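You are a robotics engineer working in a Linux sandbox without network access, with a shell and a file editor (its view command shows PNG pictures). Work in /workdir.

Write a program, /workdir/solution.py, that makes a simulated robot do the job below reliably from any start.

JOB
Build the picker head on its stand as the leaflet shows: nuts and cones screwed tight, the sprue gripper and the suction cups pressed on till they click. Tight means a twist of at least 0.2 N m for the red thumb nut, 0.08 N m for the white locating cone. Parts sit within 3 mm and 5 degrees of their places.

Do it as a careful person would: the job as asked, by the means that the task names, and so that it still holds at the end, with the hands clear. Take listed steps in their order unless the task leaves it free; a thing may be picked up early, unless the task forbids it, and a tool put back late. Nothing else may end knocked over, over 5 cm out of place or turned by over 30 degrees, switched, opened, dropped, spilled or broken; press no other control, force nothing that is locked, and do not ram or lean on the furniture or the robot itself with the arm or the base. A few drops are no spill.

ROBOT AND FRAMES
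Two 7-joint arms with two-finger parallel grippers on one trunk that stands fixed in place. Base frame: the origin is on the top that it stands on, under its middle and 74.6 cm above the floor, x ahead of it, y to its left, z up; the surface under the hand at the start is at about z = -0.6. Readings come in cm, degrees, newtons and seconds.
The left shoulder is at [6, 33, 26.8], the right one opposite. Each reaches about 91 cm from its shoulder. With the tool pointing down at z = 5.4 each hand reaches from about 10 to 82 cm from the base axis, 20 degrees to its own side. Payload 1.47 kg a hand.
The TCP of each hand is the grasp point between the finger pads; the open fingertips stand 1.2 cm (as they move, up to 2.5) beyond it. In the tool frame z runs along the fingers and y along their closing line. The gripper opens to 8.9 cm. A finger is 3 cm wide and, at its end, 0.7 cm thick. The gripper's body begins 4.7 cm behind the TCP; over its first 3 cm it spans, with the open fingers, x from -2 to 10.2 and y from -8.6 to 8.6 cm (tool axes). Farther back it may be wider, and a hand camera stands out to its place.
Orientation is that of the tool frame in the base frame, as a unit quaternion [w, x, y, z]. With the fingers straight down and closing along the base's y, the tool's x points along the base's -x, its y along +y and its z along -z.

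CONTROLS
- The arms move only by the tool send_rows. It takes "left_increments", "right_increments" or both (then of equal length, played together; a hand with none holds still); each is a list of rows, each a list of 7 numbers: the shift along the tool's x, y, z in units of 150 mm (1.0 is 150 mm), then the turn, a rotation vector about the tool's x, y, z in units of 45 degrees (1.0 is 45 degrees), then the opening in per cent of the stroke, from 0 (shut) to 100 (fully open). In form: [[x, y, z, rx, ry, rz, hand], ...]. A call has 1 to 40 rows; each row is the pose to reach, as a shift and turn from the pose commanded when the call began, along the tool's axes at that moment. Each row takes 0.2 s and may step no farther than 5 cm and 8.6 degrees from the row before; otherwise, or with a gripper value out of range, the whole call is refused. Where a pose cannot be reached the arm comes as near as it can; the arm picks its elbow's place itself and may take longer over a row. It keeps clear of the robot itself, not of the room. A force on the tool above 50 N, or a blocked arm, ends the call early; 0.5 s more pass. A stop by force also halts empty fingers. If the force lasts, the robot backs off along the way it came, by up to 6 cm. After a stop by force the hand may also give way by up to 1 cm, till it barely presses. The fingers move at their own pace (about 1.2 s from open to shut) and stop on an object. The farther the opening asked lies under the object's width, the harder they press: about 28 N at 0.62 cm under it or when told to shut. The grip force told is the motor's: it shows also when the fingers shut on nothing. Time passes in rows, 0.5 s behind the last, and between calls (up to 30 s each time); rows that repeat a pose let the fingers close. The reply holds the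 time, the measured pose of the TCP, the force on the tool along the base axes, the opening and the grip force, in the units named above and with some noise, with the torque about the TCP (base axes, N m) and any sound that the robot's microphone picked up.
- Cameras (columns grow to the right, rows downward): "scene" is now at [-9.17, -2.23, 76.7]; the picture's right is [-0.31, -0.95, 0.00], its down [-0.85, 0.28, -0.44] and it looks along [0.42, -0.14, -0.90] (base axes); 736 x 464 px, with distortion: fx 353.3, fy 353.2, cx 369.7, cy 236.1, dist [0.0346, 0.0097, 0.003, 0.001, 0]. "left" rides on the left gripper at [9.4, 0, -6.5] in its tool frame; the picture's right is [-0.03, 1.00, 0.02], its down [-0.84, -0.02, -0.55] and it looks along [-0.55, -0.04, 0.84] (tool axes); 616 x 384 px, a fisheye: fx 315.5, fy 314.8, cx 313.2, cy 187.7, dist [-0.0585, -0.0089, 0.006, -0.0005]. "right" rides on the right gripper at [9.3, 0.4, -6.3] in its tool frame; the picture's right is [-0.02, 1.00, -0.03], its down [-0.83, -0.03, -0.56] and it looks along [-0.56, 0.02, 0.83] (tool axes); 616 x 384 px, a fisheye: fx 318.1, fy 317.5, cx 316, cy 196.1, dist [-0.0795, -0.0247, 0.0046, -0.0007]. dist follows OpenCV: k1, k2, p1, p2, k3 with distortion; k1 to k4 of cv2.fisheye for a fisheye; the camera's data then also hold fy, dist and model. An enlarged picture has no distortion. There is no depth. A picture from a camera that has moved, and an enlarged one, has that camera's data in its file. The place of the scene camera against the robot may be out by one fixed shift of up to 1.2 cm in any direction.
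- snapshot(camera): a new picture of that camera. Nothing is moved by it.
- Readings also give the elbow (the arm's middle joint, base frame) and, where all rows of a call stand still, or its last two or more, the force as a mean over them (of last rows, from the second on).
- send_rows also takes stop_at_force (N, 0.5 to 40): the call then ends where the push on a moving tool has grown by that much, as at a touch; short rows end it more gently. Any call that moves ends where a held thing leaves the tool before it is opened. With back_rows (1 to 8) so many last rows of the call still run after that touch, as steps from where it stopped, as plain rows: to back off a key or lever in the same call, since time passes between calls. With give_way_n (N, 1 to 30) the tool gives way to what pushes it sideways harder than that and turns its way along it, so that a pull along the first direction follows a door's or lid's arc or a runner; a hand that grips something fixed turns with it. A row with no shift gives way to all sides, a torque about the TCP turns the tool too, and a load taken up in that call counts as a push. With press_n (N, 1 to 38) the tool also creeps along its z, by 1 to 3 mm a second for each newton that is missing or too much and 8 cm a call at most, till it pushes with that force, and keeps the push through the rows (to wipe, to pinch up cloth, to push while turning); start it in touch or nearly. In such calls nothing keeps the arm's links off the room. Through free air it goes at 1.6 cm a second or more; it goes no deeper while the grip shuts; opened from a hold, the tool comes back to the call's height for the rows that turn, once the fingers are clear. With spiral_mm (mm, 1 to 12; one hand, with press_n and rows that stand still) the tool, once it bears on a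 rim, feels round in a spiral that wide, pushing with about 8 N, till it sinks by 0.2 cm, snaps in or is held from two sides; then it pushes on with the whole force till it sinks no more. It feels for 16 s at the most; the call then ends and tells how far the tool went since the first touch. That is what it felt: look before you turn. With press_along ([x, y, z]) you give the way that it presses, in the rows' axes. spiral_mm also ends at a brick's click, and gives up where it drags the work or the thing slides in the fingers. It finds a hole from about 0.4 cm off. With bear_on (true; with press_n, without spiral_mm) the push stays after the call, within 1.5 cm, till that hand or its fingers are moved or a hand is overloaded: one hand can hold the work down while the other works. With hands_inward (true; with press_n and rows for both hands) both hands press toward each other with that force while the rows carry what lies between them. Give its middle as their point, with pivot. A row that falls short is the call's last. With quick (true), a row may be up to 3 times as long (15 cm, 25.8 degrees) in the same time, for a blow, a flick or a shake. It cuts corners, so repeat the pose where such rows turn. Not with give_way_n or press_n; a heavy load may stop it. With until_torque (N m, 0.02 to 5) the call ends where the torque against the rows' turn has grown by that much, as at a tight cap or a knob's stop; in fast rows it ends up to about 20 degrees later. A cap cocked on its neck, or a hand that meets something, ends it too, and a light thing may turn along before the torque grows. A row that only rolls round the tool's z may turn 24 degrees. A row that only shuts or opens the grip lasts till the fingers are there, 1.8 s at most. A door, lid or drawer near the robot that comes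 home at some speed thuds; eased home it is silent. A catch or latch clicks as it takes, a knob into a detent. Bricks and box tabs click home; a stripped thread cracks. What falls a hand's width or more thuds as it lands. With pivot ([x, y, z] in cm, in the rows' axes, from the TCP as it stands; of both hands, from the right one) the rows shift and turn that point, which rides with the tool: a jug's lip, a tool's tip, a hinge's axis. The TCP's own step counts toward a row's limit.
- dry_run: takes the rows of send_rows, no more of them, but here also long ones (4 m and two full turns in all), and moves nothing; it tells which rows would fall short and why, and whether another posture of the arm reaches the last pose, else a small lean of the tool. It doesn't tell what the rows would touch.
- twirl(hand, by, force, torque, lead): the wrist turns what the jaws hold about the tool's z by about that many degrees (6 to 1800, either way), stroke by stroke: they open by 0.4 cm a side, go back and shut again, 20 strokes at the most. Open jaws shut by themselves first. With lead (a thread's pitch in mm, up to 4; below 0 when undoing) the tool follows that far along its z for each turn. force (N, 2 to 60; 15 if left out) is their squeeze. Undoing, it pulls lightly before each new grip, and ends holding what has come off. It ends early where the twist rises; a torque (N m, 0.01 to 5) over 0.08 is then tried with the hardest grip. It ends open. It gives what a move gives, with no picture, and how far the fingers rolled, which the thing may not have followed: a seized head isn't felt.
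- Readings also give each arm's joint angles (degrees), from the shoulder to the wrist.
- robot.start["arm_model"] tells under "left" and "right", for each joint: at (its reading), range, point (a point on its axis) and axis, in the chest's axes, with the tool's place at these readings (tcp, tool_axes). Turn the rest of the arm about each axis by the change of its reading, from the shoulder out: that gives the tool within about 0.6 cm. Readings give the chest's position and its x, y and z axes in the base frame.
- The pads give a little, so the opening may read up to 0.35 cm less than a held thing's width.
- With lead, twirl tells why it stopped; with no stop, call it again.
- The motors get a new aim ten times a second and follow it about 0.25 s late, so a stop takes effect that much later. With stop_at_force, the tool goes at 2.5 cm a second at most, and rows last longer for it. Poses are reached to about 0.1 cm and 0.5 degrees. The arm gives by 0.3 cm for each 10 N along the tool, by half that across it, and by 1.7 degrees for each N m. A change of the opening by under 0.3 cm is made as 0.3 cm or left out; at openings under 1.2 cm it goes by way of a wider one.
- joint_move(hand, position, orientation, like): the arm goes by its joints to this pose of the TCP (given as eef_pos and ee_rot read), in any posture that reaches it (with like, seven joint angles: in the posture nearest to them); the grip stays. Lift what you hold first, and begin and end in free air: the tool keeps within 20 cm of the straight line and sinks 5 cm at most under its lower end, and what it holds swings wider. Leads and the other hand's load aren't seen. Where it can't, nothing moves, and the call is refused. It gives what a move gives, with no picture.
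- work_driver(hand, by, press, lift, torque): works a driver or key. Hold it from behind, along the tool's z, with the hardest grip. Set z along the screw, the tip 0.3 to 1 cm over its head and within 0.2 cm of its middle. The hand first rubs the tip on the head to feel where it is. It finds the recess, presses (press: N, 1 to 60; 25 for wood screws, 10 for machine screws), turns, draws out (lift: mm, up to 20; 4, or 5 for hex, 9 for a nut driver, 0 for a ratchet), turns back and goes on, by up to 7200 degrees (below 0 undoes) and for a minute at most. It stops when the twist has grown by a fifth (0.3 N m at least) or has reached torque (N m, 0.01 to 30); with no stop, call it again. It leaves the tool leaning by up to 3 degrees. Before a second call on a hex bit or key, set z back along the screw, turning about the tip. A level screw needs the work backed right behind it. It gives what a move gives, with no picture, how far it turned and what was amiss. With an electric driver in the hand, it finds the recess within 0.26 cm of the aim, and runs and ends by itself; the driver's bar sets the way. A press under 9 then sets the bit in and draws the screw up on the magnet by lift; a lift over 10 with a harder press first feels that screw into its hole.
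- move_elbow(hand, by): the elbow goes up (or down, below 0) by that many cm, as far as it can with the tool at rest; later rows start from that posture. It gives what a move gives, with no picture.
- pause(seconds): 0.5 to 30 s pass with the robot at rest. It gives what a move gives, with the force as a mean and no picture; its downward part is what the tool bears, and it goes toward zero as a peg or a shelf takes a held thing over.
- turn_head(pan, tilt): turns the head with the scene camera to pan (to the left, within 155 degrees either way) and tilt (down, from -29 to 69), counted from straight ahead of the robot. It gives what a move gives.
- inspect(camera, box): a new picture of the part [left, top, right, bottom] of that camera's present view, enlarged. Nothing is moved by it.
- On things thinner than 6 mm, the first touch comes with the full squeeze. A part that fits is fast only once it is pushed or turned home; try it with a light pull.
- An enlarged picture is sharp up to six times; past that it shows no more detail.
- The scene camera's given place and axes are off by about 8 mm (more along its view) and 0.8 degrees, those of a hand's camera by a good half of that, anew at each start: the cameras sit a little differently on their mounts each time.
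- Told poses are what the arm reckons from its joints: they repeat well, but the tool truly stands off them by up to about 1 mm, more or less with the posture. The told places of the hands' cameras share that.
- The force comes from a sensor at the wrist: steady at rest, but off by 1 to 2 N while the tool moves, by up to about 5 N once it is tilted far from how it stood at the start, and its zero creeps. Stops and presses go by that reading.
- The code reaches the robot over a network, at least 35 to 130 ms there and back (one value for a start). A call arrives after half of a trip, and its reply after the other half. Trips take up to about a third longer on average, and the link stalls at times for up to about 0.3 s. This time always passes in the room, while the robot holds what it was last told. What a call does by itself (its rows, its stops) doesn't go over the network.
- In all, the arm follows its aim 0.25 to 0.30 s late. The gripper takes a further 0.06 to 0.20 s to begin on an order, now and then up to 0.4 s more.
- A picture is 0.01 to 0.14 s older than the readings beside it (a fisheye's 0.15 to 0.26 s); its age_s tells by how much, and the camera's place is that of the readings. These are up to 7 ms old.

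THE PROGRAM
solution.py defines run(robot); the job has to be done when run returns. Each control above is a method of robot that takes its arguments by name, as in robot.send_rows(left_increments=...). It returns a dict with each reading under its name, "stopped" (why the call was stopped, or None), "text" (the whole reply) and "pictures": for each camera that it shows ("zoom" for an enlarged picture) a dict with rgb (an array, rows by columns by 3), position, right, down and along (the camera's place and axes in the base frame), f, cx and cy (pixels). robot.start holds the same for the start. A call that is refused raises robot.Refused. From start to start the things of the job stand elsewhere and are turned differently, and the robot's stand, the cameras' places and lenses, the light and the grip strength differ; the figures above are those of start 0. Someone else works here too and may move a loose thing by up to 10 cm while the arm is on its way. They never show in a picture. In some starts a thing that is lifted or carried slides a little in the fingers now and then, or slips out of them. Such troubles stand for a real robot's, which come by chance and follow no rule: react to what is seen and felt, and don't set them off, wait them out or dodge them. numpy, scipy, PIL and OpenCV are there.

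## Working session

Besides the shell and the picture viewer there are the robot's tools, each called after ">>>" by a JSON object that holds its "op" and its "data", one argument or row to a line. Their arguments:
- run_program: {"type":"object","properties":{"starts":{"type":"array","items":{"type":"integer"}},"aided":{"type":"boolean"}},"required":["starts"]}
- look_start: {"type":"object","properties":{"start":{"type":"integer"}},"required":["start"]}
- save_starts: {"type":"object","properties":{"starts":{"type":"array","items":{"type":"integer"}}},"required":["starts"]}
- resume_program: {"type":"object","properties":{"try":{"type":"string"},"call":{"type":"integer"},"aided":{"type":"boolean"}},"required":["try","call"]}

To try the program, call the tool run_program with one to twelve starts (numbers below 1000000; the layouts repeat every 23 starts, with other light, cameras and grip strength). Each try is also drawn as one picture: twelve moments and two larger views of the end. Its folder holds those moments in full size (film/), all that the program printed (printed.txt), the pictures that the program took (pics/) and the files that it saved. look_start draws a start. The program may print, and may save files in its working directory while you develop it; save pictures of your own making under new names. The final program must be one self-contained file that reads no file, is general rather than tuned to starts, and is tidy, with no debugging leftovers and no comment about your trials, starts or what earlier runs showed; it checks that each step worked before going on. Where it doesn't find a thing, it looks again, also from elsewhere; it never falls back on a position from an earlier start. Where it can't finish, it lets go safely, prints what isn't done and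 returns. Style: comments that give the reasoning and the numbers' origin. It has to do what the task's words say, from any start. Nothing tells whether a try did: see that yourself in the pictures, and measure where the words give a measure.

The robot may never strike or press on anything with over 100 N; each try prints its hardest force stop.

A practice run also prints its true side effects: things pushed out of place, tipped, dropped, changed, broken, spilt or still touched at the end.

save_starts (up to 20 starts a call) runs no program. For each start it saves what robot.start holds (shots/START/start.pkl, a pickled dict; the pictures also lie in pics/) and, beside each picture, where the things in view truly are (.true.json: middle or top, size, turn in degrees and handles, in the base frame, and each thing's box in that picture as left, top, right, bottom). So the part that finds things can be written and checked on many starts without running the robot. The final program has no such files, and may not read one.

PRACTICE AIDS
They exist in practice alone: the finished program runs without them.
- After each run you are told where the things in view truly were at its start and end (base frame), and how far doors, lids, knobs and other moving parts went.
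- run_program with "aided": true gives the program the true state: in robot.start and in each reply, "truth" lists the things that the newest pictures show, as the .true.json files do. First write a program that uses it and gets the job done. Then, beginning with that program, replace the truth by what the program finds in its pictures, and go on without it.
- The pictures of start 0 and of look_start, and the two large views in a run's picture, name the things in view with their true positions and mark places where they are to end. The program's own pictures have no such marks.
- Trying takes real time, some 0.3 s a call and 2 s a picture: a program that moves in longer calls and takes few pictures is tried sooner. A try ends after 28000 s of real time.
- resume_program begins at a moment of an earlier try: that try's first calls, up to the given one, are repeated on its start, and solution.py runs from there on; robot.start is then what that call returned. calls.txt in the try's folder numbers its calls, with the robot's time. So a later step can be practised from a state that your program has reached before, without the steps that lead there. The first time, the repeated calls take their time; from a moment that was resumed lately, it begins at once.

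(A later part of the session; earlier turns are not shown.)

```bash
cd /workdir && wc -l src/*.py && cat build.sh
```

```text
   335 src/a_geometry.py
   168 src/b_shapes.py
   272 src/c_vision.py
   213 src/d_arm.py
   210 src/e_finding.py
   113 src/f_room.py
   302 src/g_planner.py
   498 src/h_job.py
  2111 total
#!/bin/bash
cd /workdir; python3 - "$@" <<'P'
import glob,sys
open('solution.py','w').write('\n\n\n'.join(open(f).read().strip('\n') for f in sorted(glob.glob('src/*.py'))+sys.argv[1:])+'\n')
P
python3 -m py_compile solution.py; wc -l solution.py
```

```bash
cd /workdir && cat src/a_geometry.py src/b_shapes.py
```

```text
import copy
import heapq
import itertools
import re
from contextlib import contextmanager
from dataclasses import dataclass, replace
from functools import cached_property, lru_cache

import cv2
import numpy as np
from scipy import ndimage
from scipy.spatial.distance import cdist
from scipy.spatial.transform import Rotation

# ---------------------------------------------------------------- geometry

X, Y, Z = np.eye(3)
norm = np.linalg.norm


def unit(v):
    return v / np.maximum(norm(v, axis=-1, keepdims=True), 1e-12)


def turn(axis, degrees):
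    """Rotation matrix about a unit axis."""
    return cv2.Rodrigues(np.asarray(axis, float) * np.radians(degrees))[0]


def turn_vector(R):
    """Rotation vector of a matrix, in degrees."""
    return Rotation.from_matrix(R).as_rotvec(degrees=True)


def angle_between(a, b):
    return np.degrees(np.arctan2(norm(np.cross(a, b)), np.dot(a, b)))


def turn_onto(a, b):
    """The smallest rotation that takes direction a to direction b."""
    return turn(unit(np.cross(a, b)), angle_between(a, b))


def heading(v):
    return np.degrees(np.arctan2(v[1], v[0]))


def toward(degrees):
    return turn(Z, degrees) @ X


def level_distance(a, b):
    return norm((a - b)[..., :2], axis=-1)


def wrap(degrees):
    return (degrees + 180) % 360 - 180


def pointing_down(yaw, pitch=0, roll=0):
    """Tool axes with the fingers down; a positive pitch lifts the camera's side."""
    return turn(Z, yaw) @ np.diag([-1.0, 1, -1]) @ turn(Y, pitch) @ turn(X, roll)


class Pose:
    """A rigid placement: axes R and origin p."""

    def __init__(self, R=np.eye(3), p=(0, 0, 0)):
        self.R, self.p = np.array(R, float), np.array(p, float)

    def __matmul__(self, other):
        return Pose(self.R @ other.R, self.R @ other.p + self.p)

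    def __call__(self, points):
        return np.asarray(points) @ self.R.T + self.p

    def local(self, points):
        return (np.asarray(points) - self.p) @ self.R

    def inverse(self):
        return Pose(self.R.T, -self.p @ self.R)

    def shifted(self, by):
        return Pose(self.R, self.p + by)

    def turned(self, R, about):
        return Pose(R @ self.R, R @ (self.p - about) + about)

    def nudged(self, step, about=None):
        """Turned by step[3:6] (degrees) about a point, then shifted by step[:3]."""
        about = self.p if about is None else about
        return self.turned(turn(step[3:6], 1), about).shifted(step[:3])

    def towards(self, other, share):
        step = np.r_[other.p - self.p, turn_vector(other.R @ self.R.T)]
        return self.nudged(step * share)

    @property
    def axis(self):
        return self.R[:, 2]


# ------------------------------------------------------------------ shapes
# Each piece gives points and tangents on the edges that an eye may see. Solid
# pieces also give a signed distance and points on their skin, which serve for
# hiding and for clearance.

def lattice(*steps):
    """All combinations of the given coordinates, along a last axis."""
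    return np.stack(np.meshgrid(*steps, indexing="ij"), -1).astype(float)


def spaced(a, b, spacing):
    """Even steps from a to b, both included, no longer than `spacing`."""
    return np.linspace(a, b, int(np.ceil(norm(np.subtract(b, a)) / spacing)) + 1)


def line_samples(a, b, count):
    a, b = np.asarray(a, float), np.asarray(b, float)
    share = (np.arange(count)[:, None] + 1) / (count + 1)
    return a + share * (b - a), np.tile(unit(b - a), (count, 1))


def ring_samples(centre, radius, count):
    a = np.arange(count) * 2 * np.pi / count
    out = np.c_[np.cos(a), np.sin(a), 0 * a]
    return centre + radius * out, np.cross(Z, out)


class Box:
    def __init__(self, size_x, size_y, z0, z1, at=(0, 0), counts=(12, 12, 12)):
        self.middle = np.array([*at, (z0 + z1) / 2])
        self.half = np.array([size_x, size_y, z1 - z0]) / 2
        self.counts = counts

    def distance(self, points):
        d = abs(points - self.middle) - self.half
        return norm(np.maximum(d, 0), axis=-1) + np.minimum(d.max(-1), 0)

    def skin(self, spacing):
        points = lattice(*(spaced(-h, h, spacing) for h in self.half))
        return self.middle + points[(abs(points) > self.half - 1e-6).any(-1)]

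    def edges(self, eye):
        for k, signs in itertools.product(range(3), itertools.product((-1, 1), repeat=2)):
            ends = [self.middle + self.half * np.insert(signs, k, end) for end in (-1, 1)]
            yield line_samples(*ends, self.counts[k])


class Lathe:
    """A solid turned about z from a profile of (radius, z) corners."""

    def __init__(self, profile, at=(0, 0), count=36, rims=None):
        self.r, self.z = np.array(profile, float).T
        self.at, self.count = np.array([*at, 0.0]), count
        self.rims = range(len(profile)) if rims is None else rims
        self.middle = self.at + Z * (self.z[0] + self.z[-1]) / 2
        self.half = np.array([self.r.max(), self.r.max(), np.ptp(self.z) / 2])

    def distance(self, points):
        r = np.hypot(points[..., 0] - self.at[0], points[..., 1] - self.at[1])
        z = points[..., 2]
        corner_r, corner_z = np.r_[0, self.r, 0], np.r_[self.z[0], self.z, self.z[-1]]
        run, rise = np.diff(corner_r), np.diff(corner_z)
        dr, dz = r[..., None] - corner_r[:-1], z[..., None] - corner_z[:-1]
        share = np.clip((dr * run + dz * rise) / (run ** 2 + rise ** 2), 0, 1)
        gap = np.hypot(dr - share * run, dz - share * rise).min(-1)
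        return np.where(r < np.interp(z, self.z, self.r, left=-1, right=-1), -gap, gap)

    def skin(self, spacing):
        corners = np.c_[np.r_[0, self.r, 0], np.r_[self.z[0], self.z, self.z[-1]]]
        profile = np.vstack([spaced(a, b, spacing)[1:] for a, b in zip(corners, corners[1:])])
        return np.vstack([ring_samples(self.at + Z * z, r, int(2 * np.pi * r / spacing) + 1)[0]
                          for r, z in profile])

    def edges(self, eye):
        for i in self.rims:
            yield ring_samples(self.at + Z * self.z[i], self.r[i], self.count)
        eye = eye - self.at
        for r0, z0, r1, z1 in zip(self.r, self.z, self.r[1:], self.z[1:]):
            if z1 - z0 < 0.25:
                continue
            # A cone's outline runs where the line of sight grazes it.
            cosine = (r0 + (r1 - r0) * (eye[2] - z0) / (z1 - z0)) / max(norm(eye[:2]), 1e-6)
            for side in (-1, 1) if abs(cosine) < 0.9 else ():
                a = np.arctan2(eye[1], eye[0]) + side * np.arccos(cosine)
                out = np.array([np.cos(a), np.sin(a), 0])
                yield line_samples(self.at + r0 * out + z0 * Z, self.at + r1 * out + z1 * Z,
                                   self.count // (3 if z1 - z0 > 0.73 else 8))


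class Tent:
    """A folded card that stands with its ridge along x."""

    def __init__(self, width, depth, height):
        self.middle, self.half = Z * height / 2, np.array([width, depth, height]) / 2
        self.normal = unit(np.array([0, height, depth / 2]))
        self.faces = [np.array([[-1, s, -1], [1, s, -1], [1, 0, 1], [-1, 0, 1]]) * self.half
                      + self.middle for s in (-1, 1)]

    def distance(self, points):
        over_face = abs(points) @ self.normal - self.normal[1] * self.half[1]
        return np.maximum(over_face, (abs(points - self.middle) - self.half).max(-1))

    def skin(self, spacing):
        return np.vstack([spaced(low, high, spacing) for a, b, c, d in self.faces
                          for low, high in zip(spaced(a, b, spacing), spaced(d, c, spacing))])

    def edges(self, eye):
        for corners, k in itertools.product(self.faces, range(3)):
            yield line_samples(corners[k - 1], corners[k], 30)


class Hole:
    """The rim of a bore along z."""

    def __init__(self, centre, radius, count=24):
        self.rim = ring_samples(np.array(centre, float), radius, count)

    def edges(self, eye):
        yield self.rim


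class Pocket:
    """The rim of a rectangular recess about the z axis."""

    def __init__(self, size_x, size_y, z):
        self.corners = np.array([[-1, -1, 1], [1, -1, 1], [1, 1, 1], [-1, 1, 1]]) * [
            size_x / 2, size_y / 2, z]

    def edges(self, eye):
        for k in range(4):
            yield line_samples(self.corners[k - 1], self.corners[k], 10)


class Shape:
    def __init__(self, solids, marks=()):
        self.solids, self.pieces = solids, [*solids, *marks]
        low = np.min([s.middle - s.half for s in solids], 0)
        high = np.max([s.middle + s.half for s in solids], 0)
        self.middle, self.half = (low + high) / 2, (high - low) / 2

    def distance(self, points, within=3.0):
        """Signed distance, cut off at `within` so that far points cost little."""
        gap = np.full(points.shape[:-1], float(within))
        near = (abs(points - self.middle) < self.half + within).all(-1)
        if near.any():
            points, least = points[near], gap[near]
            for solid in self.solids:
                close = (abs(points - solid.middle) < solid.half + within).all(-1)
                if close.any():
                    least[close] = np.minimum(least[close], solid.distance(points[close]))
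            gap[near] = least
        return gap

    @lru_cache(maxsize=None)
    def skin(self, spacing):
        return np.vstack([solid.skin(spacing) for solid in self.solids])

    def edges(self, eye):
        points, tangents = zip(*(edge for piece in self.pieces for edge in piece.edges(eye)))
        return np.vstack(points), np.vstack(tangents)


class Flattened(Shape):
    """A soft shape, pressed together along its y."""

    def __init__(self, shape, ratio):
        super().__init__(shape.solids)
        self.ratio = np.array([1, ratio, 1])

    def distance(self, points, within=3.0):
        return super().distance(points / self.ratio, within)

    def edges(self, eye):
        points, tangents = super().edges(eye / self.ratio)
        return points * self.ratio, unit(tangents * self.ratio)


@dataclass(eq=False)
class Body:
    """A shape at a place, in this start's size."""
    shape: Shape
    pose: Pose
    scale: float = 1.0

    @cached_property
    def middle(self):
        return self.point(self.shape.middle)

    @cached_property
    def radius(self):
        return self.scale * norm(self.shape.half)

    def point(self, local):
        return self.pose(self.scale * np.asarray(local, float))

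    def at(self, pose):
        return replace(self, pose=pose)

    def shifted(self, by):
        return self.at(self.pose.shifted(by))

    def moved(self, by):
        return self.at(by @ self.pose)

    def spun(self, degrees, axis=Z):
        return self.at(self.pose.turned(turn(axis, degrees), self.middle))

    def skin(self, spacing):
        return self.point(self.shape.skin(spacing))

    def resting_on(self, level):
        return self.shifted(Z * (level - self.skin(0.4)[:, 2].min()))

    def distance(self, points, within=3.0):
        local = self.pose.local(points) / self.scale
        return self.scale * self.shape.distance(local, within / self.scale)

    def edges(self, eye):
        points, tangents = self.shape.edges(self.pose.local(eye) / self.scale)
        return points, tangents @ self.pose.R.T


def in_sight(points, eye, bodies):
    """Which points no body hides from the eye; the rays are probed densely at first."""
    lengths = np.r_[0.04, 0.08, np.arange(0.15, 2, 0.15), np.arange(2, 12, 0.3)]
    to_eye = eye - points
    lengths = np.minimum(lengths, norm(to_eye, axis=1)[:, None])
    probes = points[:, None] + unit(to_eye)[:, None] * lengths[..., None]
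    seen = np.ones(len(points), bool)
    for body in bodies:
        if seen.any() and norm(points - body.middle, axis=1).min() < body.radius + 12:
            seen[seen] = body.distance(probes[seen], 0.01).min(1) > -0.006
    return seen
# --------------------------------------------------------------- the parts
# Sizes are in cm, measured from enlarged pictures. The whole kit shares one
# scale factor, which is measured on the stand.

PLATE_HEIGHT = 4.4           # the stand's plate over the bench; its top is the stand's z = 0
RAIL_Y, CONE_X, DOWEL_X, STEM_X = 4.8, 4.4, 3.6, 7.4
STUD_HEIGHT, CONE_STUD_HEIGHT, DOWEL_HEIGHT = 3.95, 1.2, 1.0
SIDES = (-1, 1)


def pin(radius, height, at, count):
    return Lathe([(radius, 0), (radius, height - 0.09), (radius - 0.09, height)], at, count, [0, 2])


PLATE = Box(11.2, 12.4, -1.4, 0, counts=(30, 30, 3))
STAND = Shape([PLATE,
               *(pin(0.39, STUD_HEIGHT, (0, s * RAIL_Y), 24) for s in SIDES),
               *(pin(0.3, CONE_STUD_HEIGHT, (s * CONE_X, 0), 16) for s in SIDES),
               *(pin(0.295, DOWEL_HEIGHT, (s * DOWEL_X, t * RAIL_Y), 16)
                 for s in SIDES for t in SIDES)],
              [Pocket(2.1, 2.7, 0)])
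STAND_FOOT = Shape([Box(12.2, 13.3, -PLATE_HEIGHT, -3.6), Box(11.2, 12.4, -3.6, -1.4)])

RAIL_HOLES = [(0, 0.43), *((s * x, r) for x, r in ((DOWEL_X, 0.325), (STEM_X, 0.53)) for s in SIDES)]
RAIL_SHAPE = Shape([Box(17.6, 2.2, 0, 2, counts=(30, 6, 4))],
                   [Hole((x, 0, z), r) for x, r in RAIL_HOLES for z in (0, 2)])
NUT_SHAPE = Shape([Lathe([(0.8, 0), (0.8, 0.52), (1.26, 0.52), (1.26, 1.6)], count=48, rims=[0, 2, 3])],
                  [Hole((0, 0, z), 0.43, 40) for z in (0, 1.6)])
CONE_SHAPE = Shape([Lathe([(1, 0), (1, 3.8), (0.8, 3.8), (0.8, 4.8), (0.2, 6.6)], count=48,
                          rims=[0, 1, 4])], [Hole((0, 0, 0), 0.33)])
SPRUE_SHAPE = Shape([Box(2, 2.6, 0, 4.6, counts=(10, 14, 20)),
                     *(Box(0.9, 0.6, 4.6, 7, (0, s * 0.7), (4, 3, 8)) for s in SIDES)])
STEM_SHAPE = Shape([Lathe([(0.5, 0), (0.5, 2.4), (0.85, 2.4), (0.85, 3.77), (0.35, 3.77),
                           (0.35, 4.5), (0.255, 4.7)], count=40, rims=[0, 2, 3, 6])])
CUP_SHAPE = Shape([Lathe([(0.95, 0), (0.95, 0.9), (1.2, 1.17), (0.97, 1.45), (1.2, 1.75),
                          (0.97, 2.0), (1.3, 2.43)], count=56, rims=[0, 2, 4, 6])])
RACK_SHAPE = Shape([Box(17, 4, 0, 2.8, counts=(30, 8, 4))])
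LEAFLET_SHAPE = Shape([Tent(43.5, 20, 27.5)])
TALLEST_THING = 30           # the leaflet at its largest


@dataclass(frozen=True, eq=False)
class Kind:
    """A kind of part. Its z points up as it is mounted; the fingers close along its y."""
    name: str
    shape: Shape
    colour: str
    seats: tuple                 # places of its origin, in the stand's frame
    entry: float                 # its height over the seat where it first meets its mate
    grip_z: float                # the height on it of the middle of the grip
    tip_z: float                 # and of the fingertips, in a grip from above
    rests: tuple                 # the ways it can lie, as turns from upright; the steadiest first

    @property
    def is_round(self):
        return isinstance(self.shape.solids[0], Lathe)


def corner_seats(z):
    return tuple((s * STEM_X, t * RAIL_Y, z) for s in SIDES for t in SIDES)


UPRIGHT, LYING, UPSIDE_DOWN = (turn(Y, lean) for lean in (0, 90, 180))
RAIL = Kind("rail", RAIL_SHAPE, "pale", tuple((0, s * RAIL_Y, 0) for s in SIDES),
            entry=STUD_HEIGHT, grip_z=1.2, tip_z=0.5, rests=(UPRIGHT, turn(X, 90)))
NUT = Kind("thumb nut", NUT_SHAPE, "red", tuple((0, s * RAIL_Y, 2) for s in SIDES),
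           entry=STUD_HEIGHT - 2, grip_z=1.0, tip_z=0.42, rests=(UPRIGHT, LYING, UPSIDE_DOWN))
CONE = Kind("locating cone", CONE_SHAPE, "pale", tuple((s * CONE_X, 0, 0) for s in SIDES),
            entry=CONE_STUD_HEIGHT, grip_z=2.8, tip_z=2.3, rests=(LYING, UPRIGHT))
SPRUE = Kind("sprue gripper", SPRUE_SHAPE, "brass", ((0, 0, -0.9),),
             entry=0.9, grip_z=3.2, tip_z=3.0, rests=(LYING, UPRIGHT, LYING @ turn(Z, 90)))
STEM = Kind("cup stem", STEM_SHAPE, "brass", corner_seats(-0.4),
            entry=2.4, grip_z=3.1, tip_z=2.65, rests=(UPRIGHT, turn(Y, 86)))
CUP = Kind("suction cup", CUP_SHAPE, "blue", corner_seats(3.4),
           entry=0.9, grip_z=1.4, tip_z=0.5, rests=(UPRIGHT, turn(Y, 85), UPSIDE_DOWN))
KINDS = (RAIL, NUT, CONE, SPRUE, STEM, CUP)          # in the leaflet's order

# The twist asked (N m), half as much again as the job's since the wrist also feels rubbing,
# and the thread's pitch (mm).
TIGHT = {NUT: (0.3, 1.25), CONE: (0.14, 1.0)}
CLICKING = (SPRUE, CUP)
# Lower than this over its seat, a part has found its way: between `entry` and its thread or catch.
SLIDES_TO = {RAIL: 0.35, NUT: 1.15, CONE: 0.75, SPRUE: 0.8, STEM: 0.4, CUP: 0.5}


@dataclass(eq=False)
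class Part(Body):
    kind: Kind = None

    @property
    def grip_point(self):
        return self.point(Z * self.kind.grip_z)

    @property
    def lean(self):
        return angle_between(self.pose.axis, Z)

    @property
    def spins_freely(self):
        return self.kind.is_round and abs(self.pose.axis[2]) > 0.9

    @cached_property
    def bottom(self):
        return self.skin(0.4)[:, 2].min()

    def settled(self, level):
        """As it comes to rest on a level top, by the least tipping."""
        up = max((self.pose.R @ rest[2] for rest in self.rests), key=lambda up: up[2])
        return self.at(self.pose.turned(turn_onto(up, Z), self.middle)).resting_on(level)

    @property
    def rests(self):
        """Its kind's ways to lie, with the turns about its axis that leave it looking the same."""
        spins = [180 - heading(self.pose.R[2])] if self.kind.is_round else [0, 180]
        return [rest @ turn(Z, spin) for rest in self.kind.rests for spin in spins]


# --------------------------------------------------------------- the robot
# Its outline is measured from pictures that each hand took of the rest.

def fixed(*solids, pose=Pose()):
    return Body(Shape(solids), pose)


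MAST = [fixed(Lathe([(5.4, -1), (5.4, 5.5), (4, 7.5)]), Box(21.2, 5.4, 7.5, 10.3, (-2.4, 0))),
        fixed(Box(2.4, 2.4, 0, 60), Box(14, 14, 60, 76), pose=Pose(turn(Y, -12), 9 * Z))]
ARM_FEET = [fixed(Box(16.4, 13, -1, 0), Lathe([(6.3, 0), (6.3, 1.2)]), Box(7, 5, 1, 6, (-7.5, 0)),
                  pose=Pose(p=(6, 33 * s, 0))) for s in SIDES]

FULL_OPENING = 8.9
SQUEEZE = 0.62               # so far under a thing's width, the fingers press with 28 N


def fingertip(opening):
    """The tips ride on 5.5 cm links: 1.2 cm past the TCP when open, 2.5 at most."""
    return np.sqrt(5.5 ** 2 - (opening / 2 - 0.85) ** 2) - 2.97


def finger_shape(opening):
    tip, gap = fingertip(opening), opening / 2
    knuckle = 4.3 + 0.49 * opening + 0.7 * (opening > 1)
    pieces = [(3.1, gap, gap + 0.68, tip - 4, tip),          # pad
              (1.7, gap, gap + 1.25, tip - 4, tip - 1),      # its backing
              (2.9, gap, gap + 1.7, -4.7, tip - 4),          # hinge
              (1.4, gap, (gap + knuckle) / 2 + 0.8, -4.7, tip - 5),
              (1.4, gap, min(knuckle, 8.6), -8.5, tip - 6)]
    return Shape([Box(width, y1 - y0, z0, z1, (0, s * (y0 + y1) / 2))
                  for width, y0, y1, z0, z1 in pieces for s in SIDES])


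PALM = Shape([Box(4.4, 10.2, -7, -4.7, (0.2, 0)), Box(7.6, 10.2, -15, -7, (0.1, 0)),
              Box(2.6, 3.4, -12.1, -8.1, (-4.4, 0)),             # plug
              Box(3.6, 3, -10, -5.9, (9.2, 0.2)),                # camera
              Box(6, 1.6, -14.5, -8.5, (6.6, 0.2))])             # its stalk


def balls(points, radius):
    return np.c_[points, np.full(len(points), radius)]


@lru_cache(maxsize=None)
def hand_balls(opening):
    """Points on the fingers and on the rest of the hand, each with the gap that it must keep.
    The fingers are placed after a close look, so that 1.4 mm will do for them."""
    fingers = finger_shape(opening).solids
    return (np.vstack([balls(solid.skin(0.55), 0.14) for solid in fingers[:4]]),
            np.vstack([*(balls(solid.skin(1.3), 0.6) for solid in fingers[4:]),
                       balls(PALM.skin(1.6), 0.7)]))
```

```bash
cd /workdir && cat src/c_vision.py src/d_arm.py
```

```text
# ------------------------------------------------------------------ vision

def told_camera_pose(picture):
    axes = np.array([picture["right"], picture["down"], picture["along"]], float).T
    return Pose(Rotation.from_matrix(axes).as_matrix(), picture["position"])


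def sample(image, pixels):
    """Bilinear values at an (n, m, 2) array of pixel places."""
    return cv2.remap(image, pixels.astype(np.float32), None, cv2.INTER_LINEAR,
                     borderMode=cv2.BORDER_REPLICATE)


def ramp(value, low, high):
    return np.clip((value - low) / (high - low), 0, 1)


def solid_clouds(bodies):
    return [body.point(solid.skin(max(body.radius / 12, 0.6)))
            for body in bodies for solid in body.shape.solids]


@dataclass(eq=False)
class Camera:
    """What is learnt about a camera while it is used."""
    fix: Pose = Pose()            # its true pose in its told one
    white: tuple = None           # how it shows the white of the walls and the arms
    bench: tuple = None           # the bench's log(red / green) and log(blue / green)

    def learn_colours(self, views):
        pixels = np.vstack([view.rgb[::3, ::3].reshape(-1, 3) for view in views])
        pixels = pixels[pixels.max(1) < 250]
        light = pixels.min(1)
        self.white = np.median(pixels[light >= np.percentile(light, 88)], 0).astype(np.float32)
        # The bench is the one large surface that is short of red.
        tints = np.vstack([np.dstack(view.tints()).reshape(-1, 3)[::7] for view in views])
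        tints = tints[tints[:, 2] > -2.2]
        self.bench = np.median(tints[tints[:, 0] < 0.6 * np.percentile(tints[:, 0], 5), :2], 0)


class View:
    """A picture with its lens, and the parts of the robot that stood in front of it."""

    def __init__(self, picture, camera, own_bodies=(), own_balls=()):
        self.picture, self.camera = picture, camera
        self.own_bodies, self.own_balls = own_bodies, own_balls
        self.rgb = np.ascontiguousarray(picture["rgb"], np.uint8)
        self.size = np.array(self.rgb.shape[1::-1])
        self.focal = np.array([picture["f"], picture.get("fy", picture["f"])])
        self.centre = np.array([picture["cx"], picture["cy"]])
        self.model, self.dist = picture.get("model"), picture.get("dist")
        self.told = told_camera_pose(picture)
        self._slopes = None

    @property
    def pose(self):
        return self.told @ self.camera.fix

    def reduced(self, point, pixels_per_cm):
        """The same view with no more than so many pixels to the cm at a point."""
        factor = int(self.pixels_per_cm(point) / pixels_per_cm + 0.5)
        if factor < 2:
            return self
        width, height = self.size // factor
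        rgb = cv2.resize(self.rgb[:height * factor, :width * factor], (width, height),
                         interpolation=cv2.INTER_AREA)
        (f, fy), (cx, cy) = self.focal / factor, (self.centre + 0.5) / factor - 0.5
        return View({**self.picture, "rgb": rgb, "f": f, "fy": fy, "cx": cx, "cy": cy},
                    self.camera, self.own_bodies, self.own_balls)

    def pixels(self, local):
        """Pixel places of points given in the camera's own axes."""
        x, y, z = np.moveaxis(local, -1, 0)
        k = self.dist
        if self.model == "fisheye":
            r = np.maximum(np.hypot(x, y), 1e-9)
            a = np.arctan2(r, z)
            # Past 1.45 rad the polynomial folds back; such points are sent off the picture.
            gain = np.where(a < 1.45, a * np.polyval([*k[::-1], 1], a * a), 9) / r
            x, y = x * gain, y * gain
        else:
            z = np.maximum(z, 1e-3)
            x, y = x / z, y / z
            if k is not None:
                rr = x * x + y * y
                gain = 1 + k[0] * rr + k[1] * rr ** 2 + k[4] * rr ** 3
                gain = np.where(rr < 3, gain, 9)
                x, y = (x * gain + 2 * k[2] * x * y + k[3] * (rr + 2 * x * x),
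                        y * gain + k[2] * (rr + 2 * y * y) + 2 * k[3] * x * y)
        return np.stack([x, y], -1) * self.focal + self.centre

    def project(self, points):
        return self.pixels(self.pose.local(points))

    def rays(self, pixels):
        """Directions in the base frame; the lens model is inverted by iteration."""
        wanted = (np.asarray(pixels, float) - self.centre) / self.focal
        flat = wanted.copy()
        for _ in range(1 if self.dist is None else 15):
            a = norm(flat, axis=-1, keepdims=True)
            if self.model == "fisheye":
                a = np.minimum(a, 1.44)
                local = np.concatenate([unit(flat) * np.sin(a), np.cos(a)], -1)
            else:
                local = np.concatenate([flat, np.ones_like(a)], -1)
            flat += wanted - (self.pixels(local) - self.centre) / self.focal
        return unit(local) @ self.pose.R.T

    def on_level(self, pixels, z):
        rays = self.rays(pixels)
        return self.pose.p + rays * (z - self.pose.p[2]) / np.minimum(rays[..., 2:], -1e-3)

    def shows(self, pixels, border=3):
        return ((pixels >= border) & (pixels < self.size - border)).all(-1)

    def pixels_per_cm(self, point):
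        return self.focal[0] / norm(point - self.pose.p)

    def tints(self):
        """Logarithms of red and of blue over green, and of the lightness against white."""
        image = (cv2.GaussianBlur(self.rgb.astype(np.float32), (0, 0), 1) + 2) / self.camera.white
        red, green, blue = np.log(cv2.split(image))
        return red - green, blue - green, np.log(image.mean(2))

    @cached_property
    def colours(self):
        """For each colour, how well each pixel shows it, from 0 to 1. The bounds lie in the
        gaps between the clusters that the materials form among these logarithms."""
        red, blue, light = self.tints()
        bench_red, bench_blue = self.camera.bench
        benchlike = red / bench_red                     # sheen takes it from 1 toward 0
        beside = blue - np.clip(benchlike, 0, 1.6) * bench_blue
        grey = ramp(abs(benchlike), 0.45, 0.25) * ramp(abs(blue), 0.35, 0.2)
        maps = {
            "bench": ramp(benchlike, 0.3, 0.5) * ramp(abs(beside), 0.25, 0.15)
                     * ramp(light, -2.4, -2.1),
            "red": ramp(red + 0.6 * np.minimum(blue, 0), 0.12, 0.35) * ramp(light, -2.6, -2.2),
            "blue": ramp(blue - max(bench_blue, 0), 0.12, 0.3) * ramp(red, -0.1, -0.25),
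            "brass": ramp(-np.maximum(beside, blue) - np.maximum(red, 0), 0.1, 0.3)
                     * ramp(light, -2.5, -2.1),
            "pale": grey * ramp(light, -1.05, -0.75),
            "dark": grey * ramp(light, -0.6, -0.9)}
        return {name: image.astype(np.float32) for name, image in maps.items()}

    def only(self, colour):
        """The same view, white where it shows a colour and black elsewhere."""
        rgb = np.dstack([255 * (cv2.blur(self.colours[colour], (3, 3)) > 0.4)] * 3)
        return View({**self.picture, "rgb": rgb}, self.camera, self.own_bodies, self.own_balls)

    def blot(self, mask, clouds):
        """A mask with 0 over each cloud of points."""
        mask = mask.copy()
        for cloud in clouds:
            pixels = self.project(cloud)
            pixels = pixels[self.shows(pixels, -self.size.max())]
            if len(pixels):
                cv2.fillConvexPoly(mask, cv2.convexHull(pixels.round().astype(np.int32)), 0)
        return cv2.erode(mask, np.ones((3, 3)), borderValue=0)

    @cached_property
    def unhidden(self):
        """1 where the picture shows neither the robot nor the fisheye's black rim."""
        mask = np.zeros(self.rgb.shape[:2], np.float32)
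        rim = 0.93 * self.focal[0] if self.model == "fisheye" else 9 * self.focal[0]
        cv2.circle(mask, self.centre.astype(int), int(rim), 1, cv2.FILLED)
        ball = unit(Box(2, 2, -1, 1).skin(0.7))
        return self.blot(mask, [*solid_clouds(self.own_bodies),
                                *(b[:3] + b[3] * ball for b in self.own_balls)])

    def uncovered(self, bodies):
        return self.blot(self.unhidden, solid_clouds(bodies))

    def edge_strength(self, pixels, normals):
        """Colour change per pixel across given normals. The root evens out dark and light."""
        if self._slopes is None:
            image = np.sqrt(self.rgb.astype(np.float32) + 8) * 16
            image = cv2.GaussianBlur(image, (0, 0), 1.2 if self.dist is None else 0.7)
            self._slopes = [cv2.Sobel(image, -1, *order, scale=1 / 8) for order in ((1, 0), (0, 1))]
            self.grain = np.median(norm(self._slopes[0][::4, ::4], axis=2))
        across = sum(sample(slope, pixels) * normals[:, None, k, None]
                     for k, slope in enumerate(self._slopes))
        return norm(across, axis=2) / max(3 * self.grain, 1.2)


class Outline:
    """The edges of a body that a view should show, as pixels and normals."""

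    def __init__(self, view, body, others=()):
        local, tangents = body.edges(view.pose.p)
        points = body.point(local)
        pixels = view.project(points)
        along = (view.project(points + 0.01 * tangents) - pixels) / 0.01
        self.gain = view.pixels_per_cm(body.middle)
        keep = view.shows(pixels) & (norm(along, axis=1) > 0.25 * self.gain)
        keep[keep] = in_sight(points[keep], view.pose.p, [body, *others])
        self.view, self.keep, self.local, self.pixels = view, keep, local[keep], pixels[keep]
        self.normals = unit(along[keep])[:, ::-1] * [1, -1]

    def match(self, reach):
        """Find the picture's edge within `reach` pixels of each point, favouring near ones."""
        steps = np.arange(-np.ceil(reach) - 1, np.ceil(reach) + 2)
        s = self.view.edge_strength(
            self.pixels[:, None] + steps[:, None] * self.normals[:, None], self.normals)
        before, peak, after = s[:, :-2], s[:, 1:-1], s[:, 2:]
        merit = np.sqrt(peak) * ((peak >= before) & (peak > after) & (peak > 1))
        merit = merit * np.exp(-(steps[1:-1] / reach) ** 2)
        best = np.arange(len(s)), merit.argmax(1)
        bend = np.minimum(before[best] - 2 * peak[best] + after[best], -1e-6)
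        self.offsets = steps[1:-1][best[1]] + np.clip((before - after)[best] / (2 * bend), -1, 1)
        self.weights = np.where(merit[best] > 0, np.minimum(peak[best] / 4, 1), 0)
        self.targets = self.pixels + self.offsets[:, None] * self.normals
        return self

    def misses(self, body, camera=None):
        """How far, in pixels, the matched edges lie from those of a body so placed."""
        local = (camera or self.view.pose).local(body.point(self.local))
        return ((self.view.pixels(local) - self.targets) * self.normals).sum(1)


def robust_fit(misses, weights, x, spread, tolerance, rounds=3):
    """Gauss-Newton that discounts misses beyond `tolerance`, with x held to 0 +- spread."""
    x = np.array(x, float)
    r = misses(x)
    J = np.array([(misses(x + 1e-4 * e) - r) / 1e-4 for e in np.eye(len(x))]).T
    prior = np.diag(1 / np.square(spread))
    for _ in range(rounds):
        w = weights / (1 + (r / tolerance) ** 2) ** 2 / tolerance ** 2
        step = -np.linalg.solve(J.T @ (J * w[:, None]) + prior, J.T @ (w * r) + prior @ x)
        x, r = x + step, r + J @ step
    return x


def fit_body(views, body, spread, others=(), axes=np.eye(3), reach=0.2):
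    """Move a body onto the edges in the views. `spread` tells how far it may be off, in cm
    and degrees about `axes`. Gives the body and the share of its outline that was seen."""
    def placed(x):
        return body.at(body.pose.nudged(np.r_[axes @ x[:3], axes @ x[3:]], body.middle))

    def outlines(x, reach):
        found = [Outline(view, placed(x), [*others, *view.own_bodies]) for view in views]
        return [o.match(max(reach * o.gain, 2.5)) for o in found if len(o.pixels)]

    x = np.zeros(6)
    for r in np.geomspace(reach, 0.025, 5):
        seen = outlines(x, r)
        if not seen:
            return body, 0.0
        # Neighbouring points err alike, so each counts for a tenth of a measurement.
        x = robust_fit(lambda x: np.concatenate([o.misses(placed(x)) for o in seen]),
                       np.concatenate([o.weights for o in seen]) / 10, x, spread,
                       max(r * seen[0].gain / 2, 1.2))
    hits = [(abs(o.misses(placed(x))) < max(0.025 * o.gain, 1.2)) & (o.weights > 0) for o in seen]
    return placed(x), np.concatenate(hits).mean()


def search_body(views, guesses, span, step, others=(), plane=(X, Y)):
    """Slide each guess in a plane by up to `span` cm; give the one whose outline then lies
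    best on edges. The views are coarsened until an edge is about as wide as a step."""
    views = [view.reduced(guesses[0].middle, 1.7 / step) for view in views]
    steps = spaced(-span, span, step)
    shifts = lattice(steps, steps).reshape(-1, 2) @ np.array(plane)
    found = []
    for body in guesses:
        total, count = np.zeros(len(shifts)), 10
        for view in views:
            outline = Outline(view, body, [*others, *view.own_bodies])
            if len(outline.pixels):
                pixels = view.project(body.point(outline.local)[:, None] + shifts)
                strength = view.edge_strength(pixels, outline.normals)
                total, count = total + (strength / (strength + 2)).sum(0), count + len(pixels)
        found.append((total.max() / count, body.shifted(shifts[total.argmax()])))
    return max(found, key=lambda pair: pair[0])[1]
# ---------------------------------------------------------------- the arms

def between(corners, step, degrees):
    """Poses along straight lines from the first corner (left out) through the others."""
    poses = []
    for a, b in zip(corners, corners[1:]):
        count = max(norm(b.p - a.p) / step, norm(turn_vector(a.R.T @ b.R)) / degrees, 1)
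        poses += [a.towards(b, share) for share in np.linspace(0, 1, int(np.ceil(count)) + 1)[1:]]
    return poses


class Trouble(Exception):
    """A step did not go as planned. With `look_again`, things may lie elsewhere now."""

    def __init__(self, what, look_again=True):
        super().__init__(what)
        self.look_again = look_again


class Link:
    """The line to the robot; it keeps the newest readings and counts the clicks heard."""

    def __init__(self, robot):
        self.robot, self.readings, self.clicks = robot, dict(robot.start), 0

    def __call__(self, control, **arguments):
        try:
            reply = getattr(self.robot, control)(**arguments)
        except self.robot.Refused as refusal:
            raise Trouble(f"the robot refused: {refusal}", look_again=False) from refusal
        self.readings.update(reply)
        self.clicks += any(line.startswith("heard") and ("snap" in line or "click" in line)
                           for line in reply["text"].splitlines())
        return reply


class Arm:
    def __init__(self, link, name):
        self.link, self.name = link, name
        start = link.robot.start
        model, chest = start["arm_model"][name], np.array(start["chest position"])
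        self.zero = np.array(model["at"])
        self.limits = np.array(model["range"]) + np.outer([5, 3, 5, 1, 5, 5, 8], [1, -1])
        self.points, self.axes = np.array(model["point"]) + chest, unit(np.array(model["axis"]))
        self.tool = Pose(np.array(model["tool_axes"]).T, model["tcp"] + chest)
        upright, points, axes = self.forward(np.zeros(7))
        self.shoulder, self.senses = points[0], np.sign(axes.sum(1))
        self.links = points[3] - points[0], points[5] - points[3], upright.p - points[5]
        self.opening = FULL_OPENING
        self.load = None                                  # the part held, in the tool's frame
        self.inward = -np.sign(self.shoulder[1])          # the arms are mirror images
        self.camera = Camera()
        self.lens = View(start["pictures"][name], self.camera)
        self.mount = self.pose.inverse() @ self.lens.told

    def reading(self, what):
        return np.array(self.link.readings[f"{self.name}_{what}"], float)

    @property
    def pose(self):
        w, x, y, z = self.reading("ee_rot")
        return Pose(Rotation.from_quat([x, y, z, w]).as_matrix(), self.reading("eef_pos"))

    @property
    def joints(self):
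        return self.reading("joint angles")

    @property
    def width(self):
        return float(self.reading("gripper_width"))

    @property
    def is_gripping(self):
        """Empty fingers reach the opening asked and stop pressing; even a soft cup takes 5 N."""
        return self.reading("grasp_force") > 2

    def forward(self, joints):
        """The tool's pose, and a point and the direction of each joint's axis."""
        R, shift, points, axes = np.eye(3), np.zeros(3), [], []
        for point, axis, angle in zip(self.points, self.axes, joints - self.zero):
            points.append(R @ point + shift)
            axes.append(R @ axis)
            R = R @ turn(axis, angle)
            shift = points[-1] - R @ point
        return Pose(R, shift) @ self.tool, np.array(points), np.array(axes)

    def balls(self, joints):
        """Balls that fill the arm: its column, its upper arm, its forearm and its wrist."""
        tool, points, axes = self.forward(joints)
        axes = axes * self.senses[:, None]
        shoulder, elbow, wrist = points[1::2]
        out, up, across, on = axes[1] * self.inward, axes[2], -axes[3] * self.inward, axes[4]

        def chain(radius, *corners):
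            return balls(np.vstack([spaced(a, b, 4.1) for a, b in zip(corners, corners[1:])]), radius)

        return (chain(5, shoulder - 24 * Z, shoulder),
                chain(5.3, shoulder - out, shoulder + 8 * out, shoulder + 8 * out + 15 * up,
                      shoulder + 13 * up, shoulder + 22 * up),
                chain(4.9, elbow - 2 * across, elbow + 7 * across, wrist + 6 * across - 24 * on,
                      wrist - 20 * on, wrist - 10 * on),
                chain(4.2, wrist - 8 * on, wrist + 4 * axes[5], wrist - 4 * axes[5], wrist,
                      tool(-25 * Z), tool(-17 * Z)))

    def posture(self, goal):
        """Joint angles for a pose with the elbow straight up and the wrist least bent, or None.

        Each angle of the last joint fixes the wrist's place and so the arm's triangle. The
        right one is where the forearm stands square to the axis of the sixth joint."""
        upper, fore, hand = self.links
        l1, l2 = norm(upper), norm(fore)

        def solve(q7):
            x6 = -np.cos(q7)[:, None] * goal.R[:, 0] + np.sin(q7)[:, None] * goal.R[:, 1]
            y6 = -np.sin(q7)[:, None] * goal.R[:, 0] - np.cos(q7)[:, None] * goal.R[:, 1]
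            x, y, z = (goal.p - hand[2] * goal.axis - hand[0] * x6 - self.shoulder).T
            q1, slope, span = np.arctan2(y, x), np.arctan2(np.hypot(x, y), z), norm([x, y, z], axis=0)
            c1, c2 = ((a * a + span ** 2 - b * b) / (2 * a * span) for a, b in ((l1, l2), (l2, l1)))
            q2 = slope - np.arccos(np.clip(c1, -1, 1)) - np.arctan2(upper[0], upper[2])
            lean = slope + np.arccos(np.clip(c2, -1, 1)) - np.arctan2(fore[0], fore[2])
            x4 = np.c_[np.cos(lean) * np.cos(q1), np.cos(lean) * np.sin(q1), -np.sin(lean)]
            z4 = np.c_[np.sin(lean) * np.cos(q1), np.sin(lean) * np.sin(q1), np.cos(lean)]
            q5 = np.arctan2(-(x4 * y6).sum(1), y6[:, 1] * np.cos(q1) - y6[:, 0] * np.sin(q1))
            q6 = np.arctan2(-(z4 * x6).sum(1), z4 @ goal.axis)
            joints = np.degrees([q1, q2, 0 * q1, lean - q2, q5, q6, q7]).T * self.senses
            return joints, (z4 * y6).sum(1), c1 < 0.995

        grid = np.linspace(-np.pi, np.pi, 91)
        skew = solve(grid)[1]
        k = np.flatnonzero(skew[:-1] * skew[1:] <= 0)
        joints, skew, reached = solve(grid[k] + (grid[1] - grid[0]) * skew[k] / (skew[k] - skew[k + 1]))
        free = (joints > self.limits[:, 0]) & (joints < self.limits[:, 1])
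        joints = joints[reached & free.all(1) & (abs(skew) < 0.02) & (abs(joints[:, 4]) < 115)]
        return joints[abs(joints[:, 4]).argmin()] if len(joints) else None

    def perch(self, bearing, reach, height, yaw=0):
        """A pose with the fingers down, by its bearing and its reach from this arm's column.
        At yaw 0 the camera is on the far side, and the last joint in the middle of its range."""
        return Pose(pointing_down(bearing + 180 + yaw),
                    [*(self.shoulder + reach * toward(bearing))[:2], height])

    def rows(self, poses):
        here, percent = self.pose.inverse(), 100 * self.opening / FULL_OPENING
        return [[*(by.p / 15).tolist(), *(turn_vector(by.R) / 45).tolist(), percent]
                for by in (here @ pose for pose in poses)]

    def send(self, rows, **options):
        return self.link("send_rows", **{f"{self.name}_increments": rows}, **options)

    def follow(self, corners, step=3.0, **options):
        """Through the poses in straight lines, `step` cm or 7 degrees a row at most."""
        poses = between([self.pose, *corners], step, 7)
        # 24 rows turn by less than half a turn, so a row's rotation vector is never in doubt.
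        for k in range(0, len(poses), 24):
            reply = self.send(self.rows(poses[k:k + 24]), **options)
            if reply["stopped"]:
                break
        return reply

    def slide(self, goal, step=2.0, **options):
        return self.follow([goal], step, **options)

    def stay(self, count=1, **options):
        return self.send([[0.0] * 6 + [100 * self.opening / FULL_OPENING]] * count, **options)

    def set_opening(self, opening):
        self.opening = float(np.clip(opening, 0, FULL_OPENING))
        return self.stay()

    def swing(self, joints):
        """Straight through the joints' space, in legs so short that the robot takes no detour.
        Rows would let the elbow drift, so they serve only where a leg is refused."""
        start = self.joints
        count = int(abs(joints - start)[:6].max() / 45) + 1
        for leg in np.linspace(start, joints, 6 * count + 1)[1:].reshape(count, 6, 7):
            poses = [self.forward(step)[0] for step in leg]
            x, y, z, w = Rotation.from_matrix(poses[-1].R).as_quat().tolist()
            try:
                reply = self.link("joint_move", hand=self.name, position=poses[-1].p.tolist(),
                                  orientation=[w, x, y, z], like=leg[-1].tolist())
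            except Trouble:
                reply = self.follow(poses)
            self.check_arrival(reply, poses[-1])

    def glide(self, goal, step=2.0):
        """A straight move through free air."""
        self.check_arrival(self.slide(goal, step), goal)

    def check_arrival(self, reply, goal):
        self.check_grip()
        if reply["stopped"] or norm(self.pose.p - goal.p) > 1:
            raise Trouble(f"the {self.name} arm was held up", look_again=bool(reply["stopped"]))

    def check_grip(self):
        if self.load and not self.is_gripping:
            name, self.load = self.load.kind.name, None
            raise Trouble(f"the {name} left the fingers")

    def can_follow(self, corners):
        """The robot's own word on a straight way, by its model of itself."""
        rows = self.rows(between([self.pose, *corners], 3, 20))
        reply = self.link("dry_run", **{f"{self.name}_increments": rows})
        return "would fall short" not in reply["text"]

    def picture(self, point=None, radius=None):
        """A picture from this hand, enlarged to a ball about a point if one is given."""
        if point is None:
            return self.link("snapshot", camera=self.name)["pictures"][self.name]
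        local = (self.pose @ self.mount @ self.camera.fix).local(point)
        half = np.clip(self.lens.focal[0] * np.arctan(radius / norm(local)), 40, 190)
        middle = np.clip(self.lens.pixels(local), half, self.lens.size - half)
        box = np.r_[middle - half, middle + half].astype(int).tolist()
        return self.link("inspect", camera=self.name, box=box)["pictures"]["zoom"]
```

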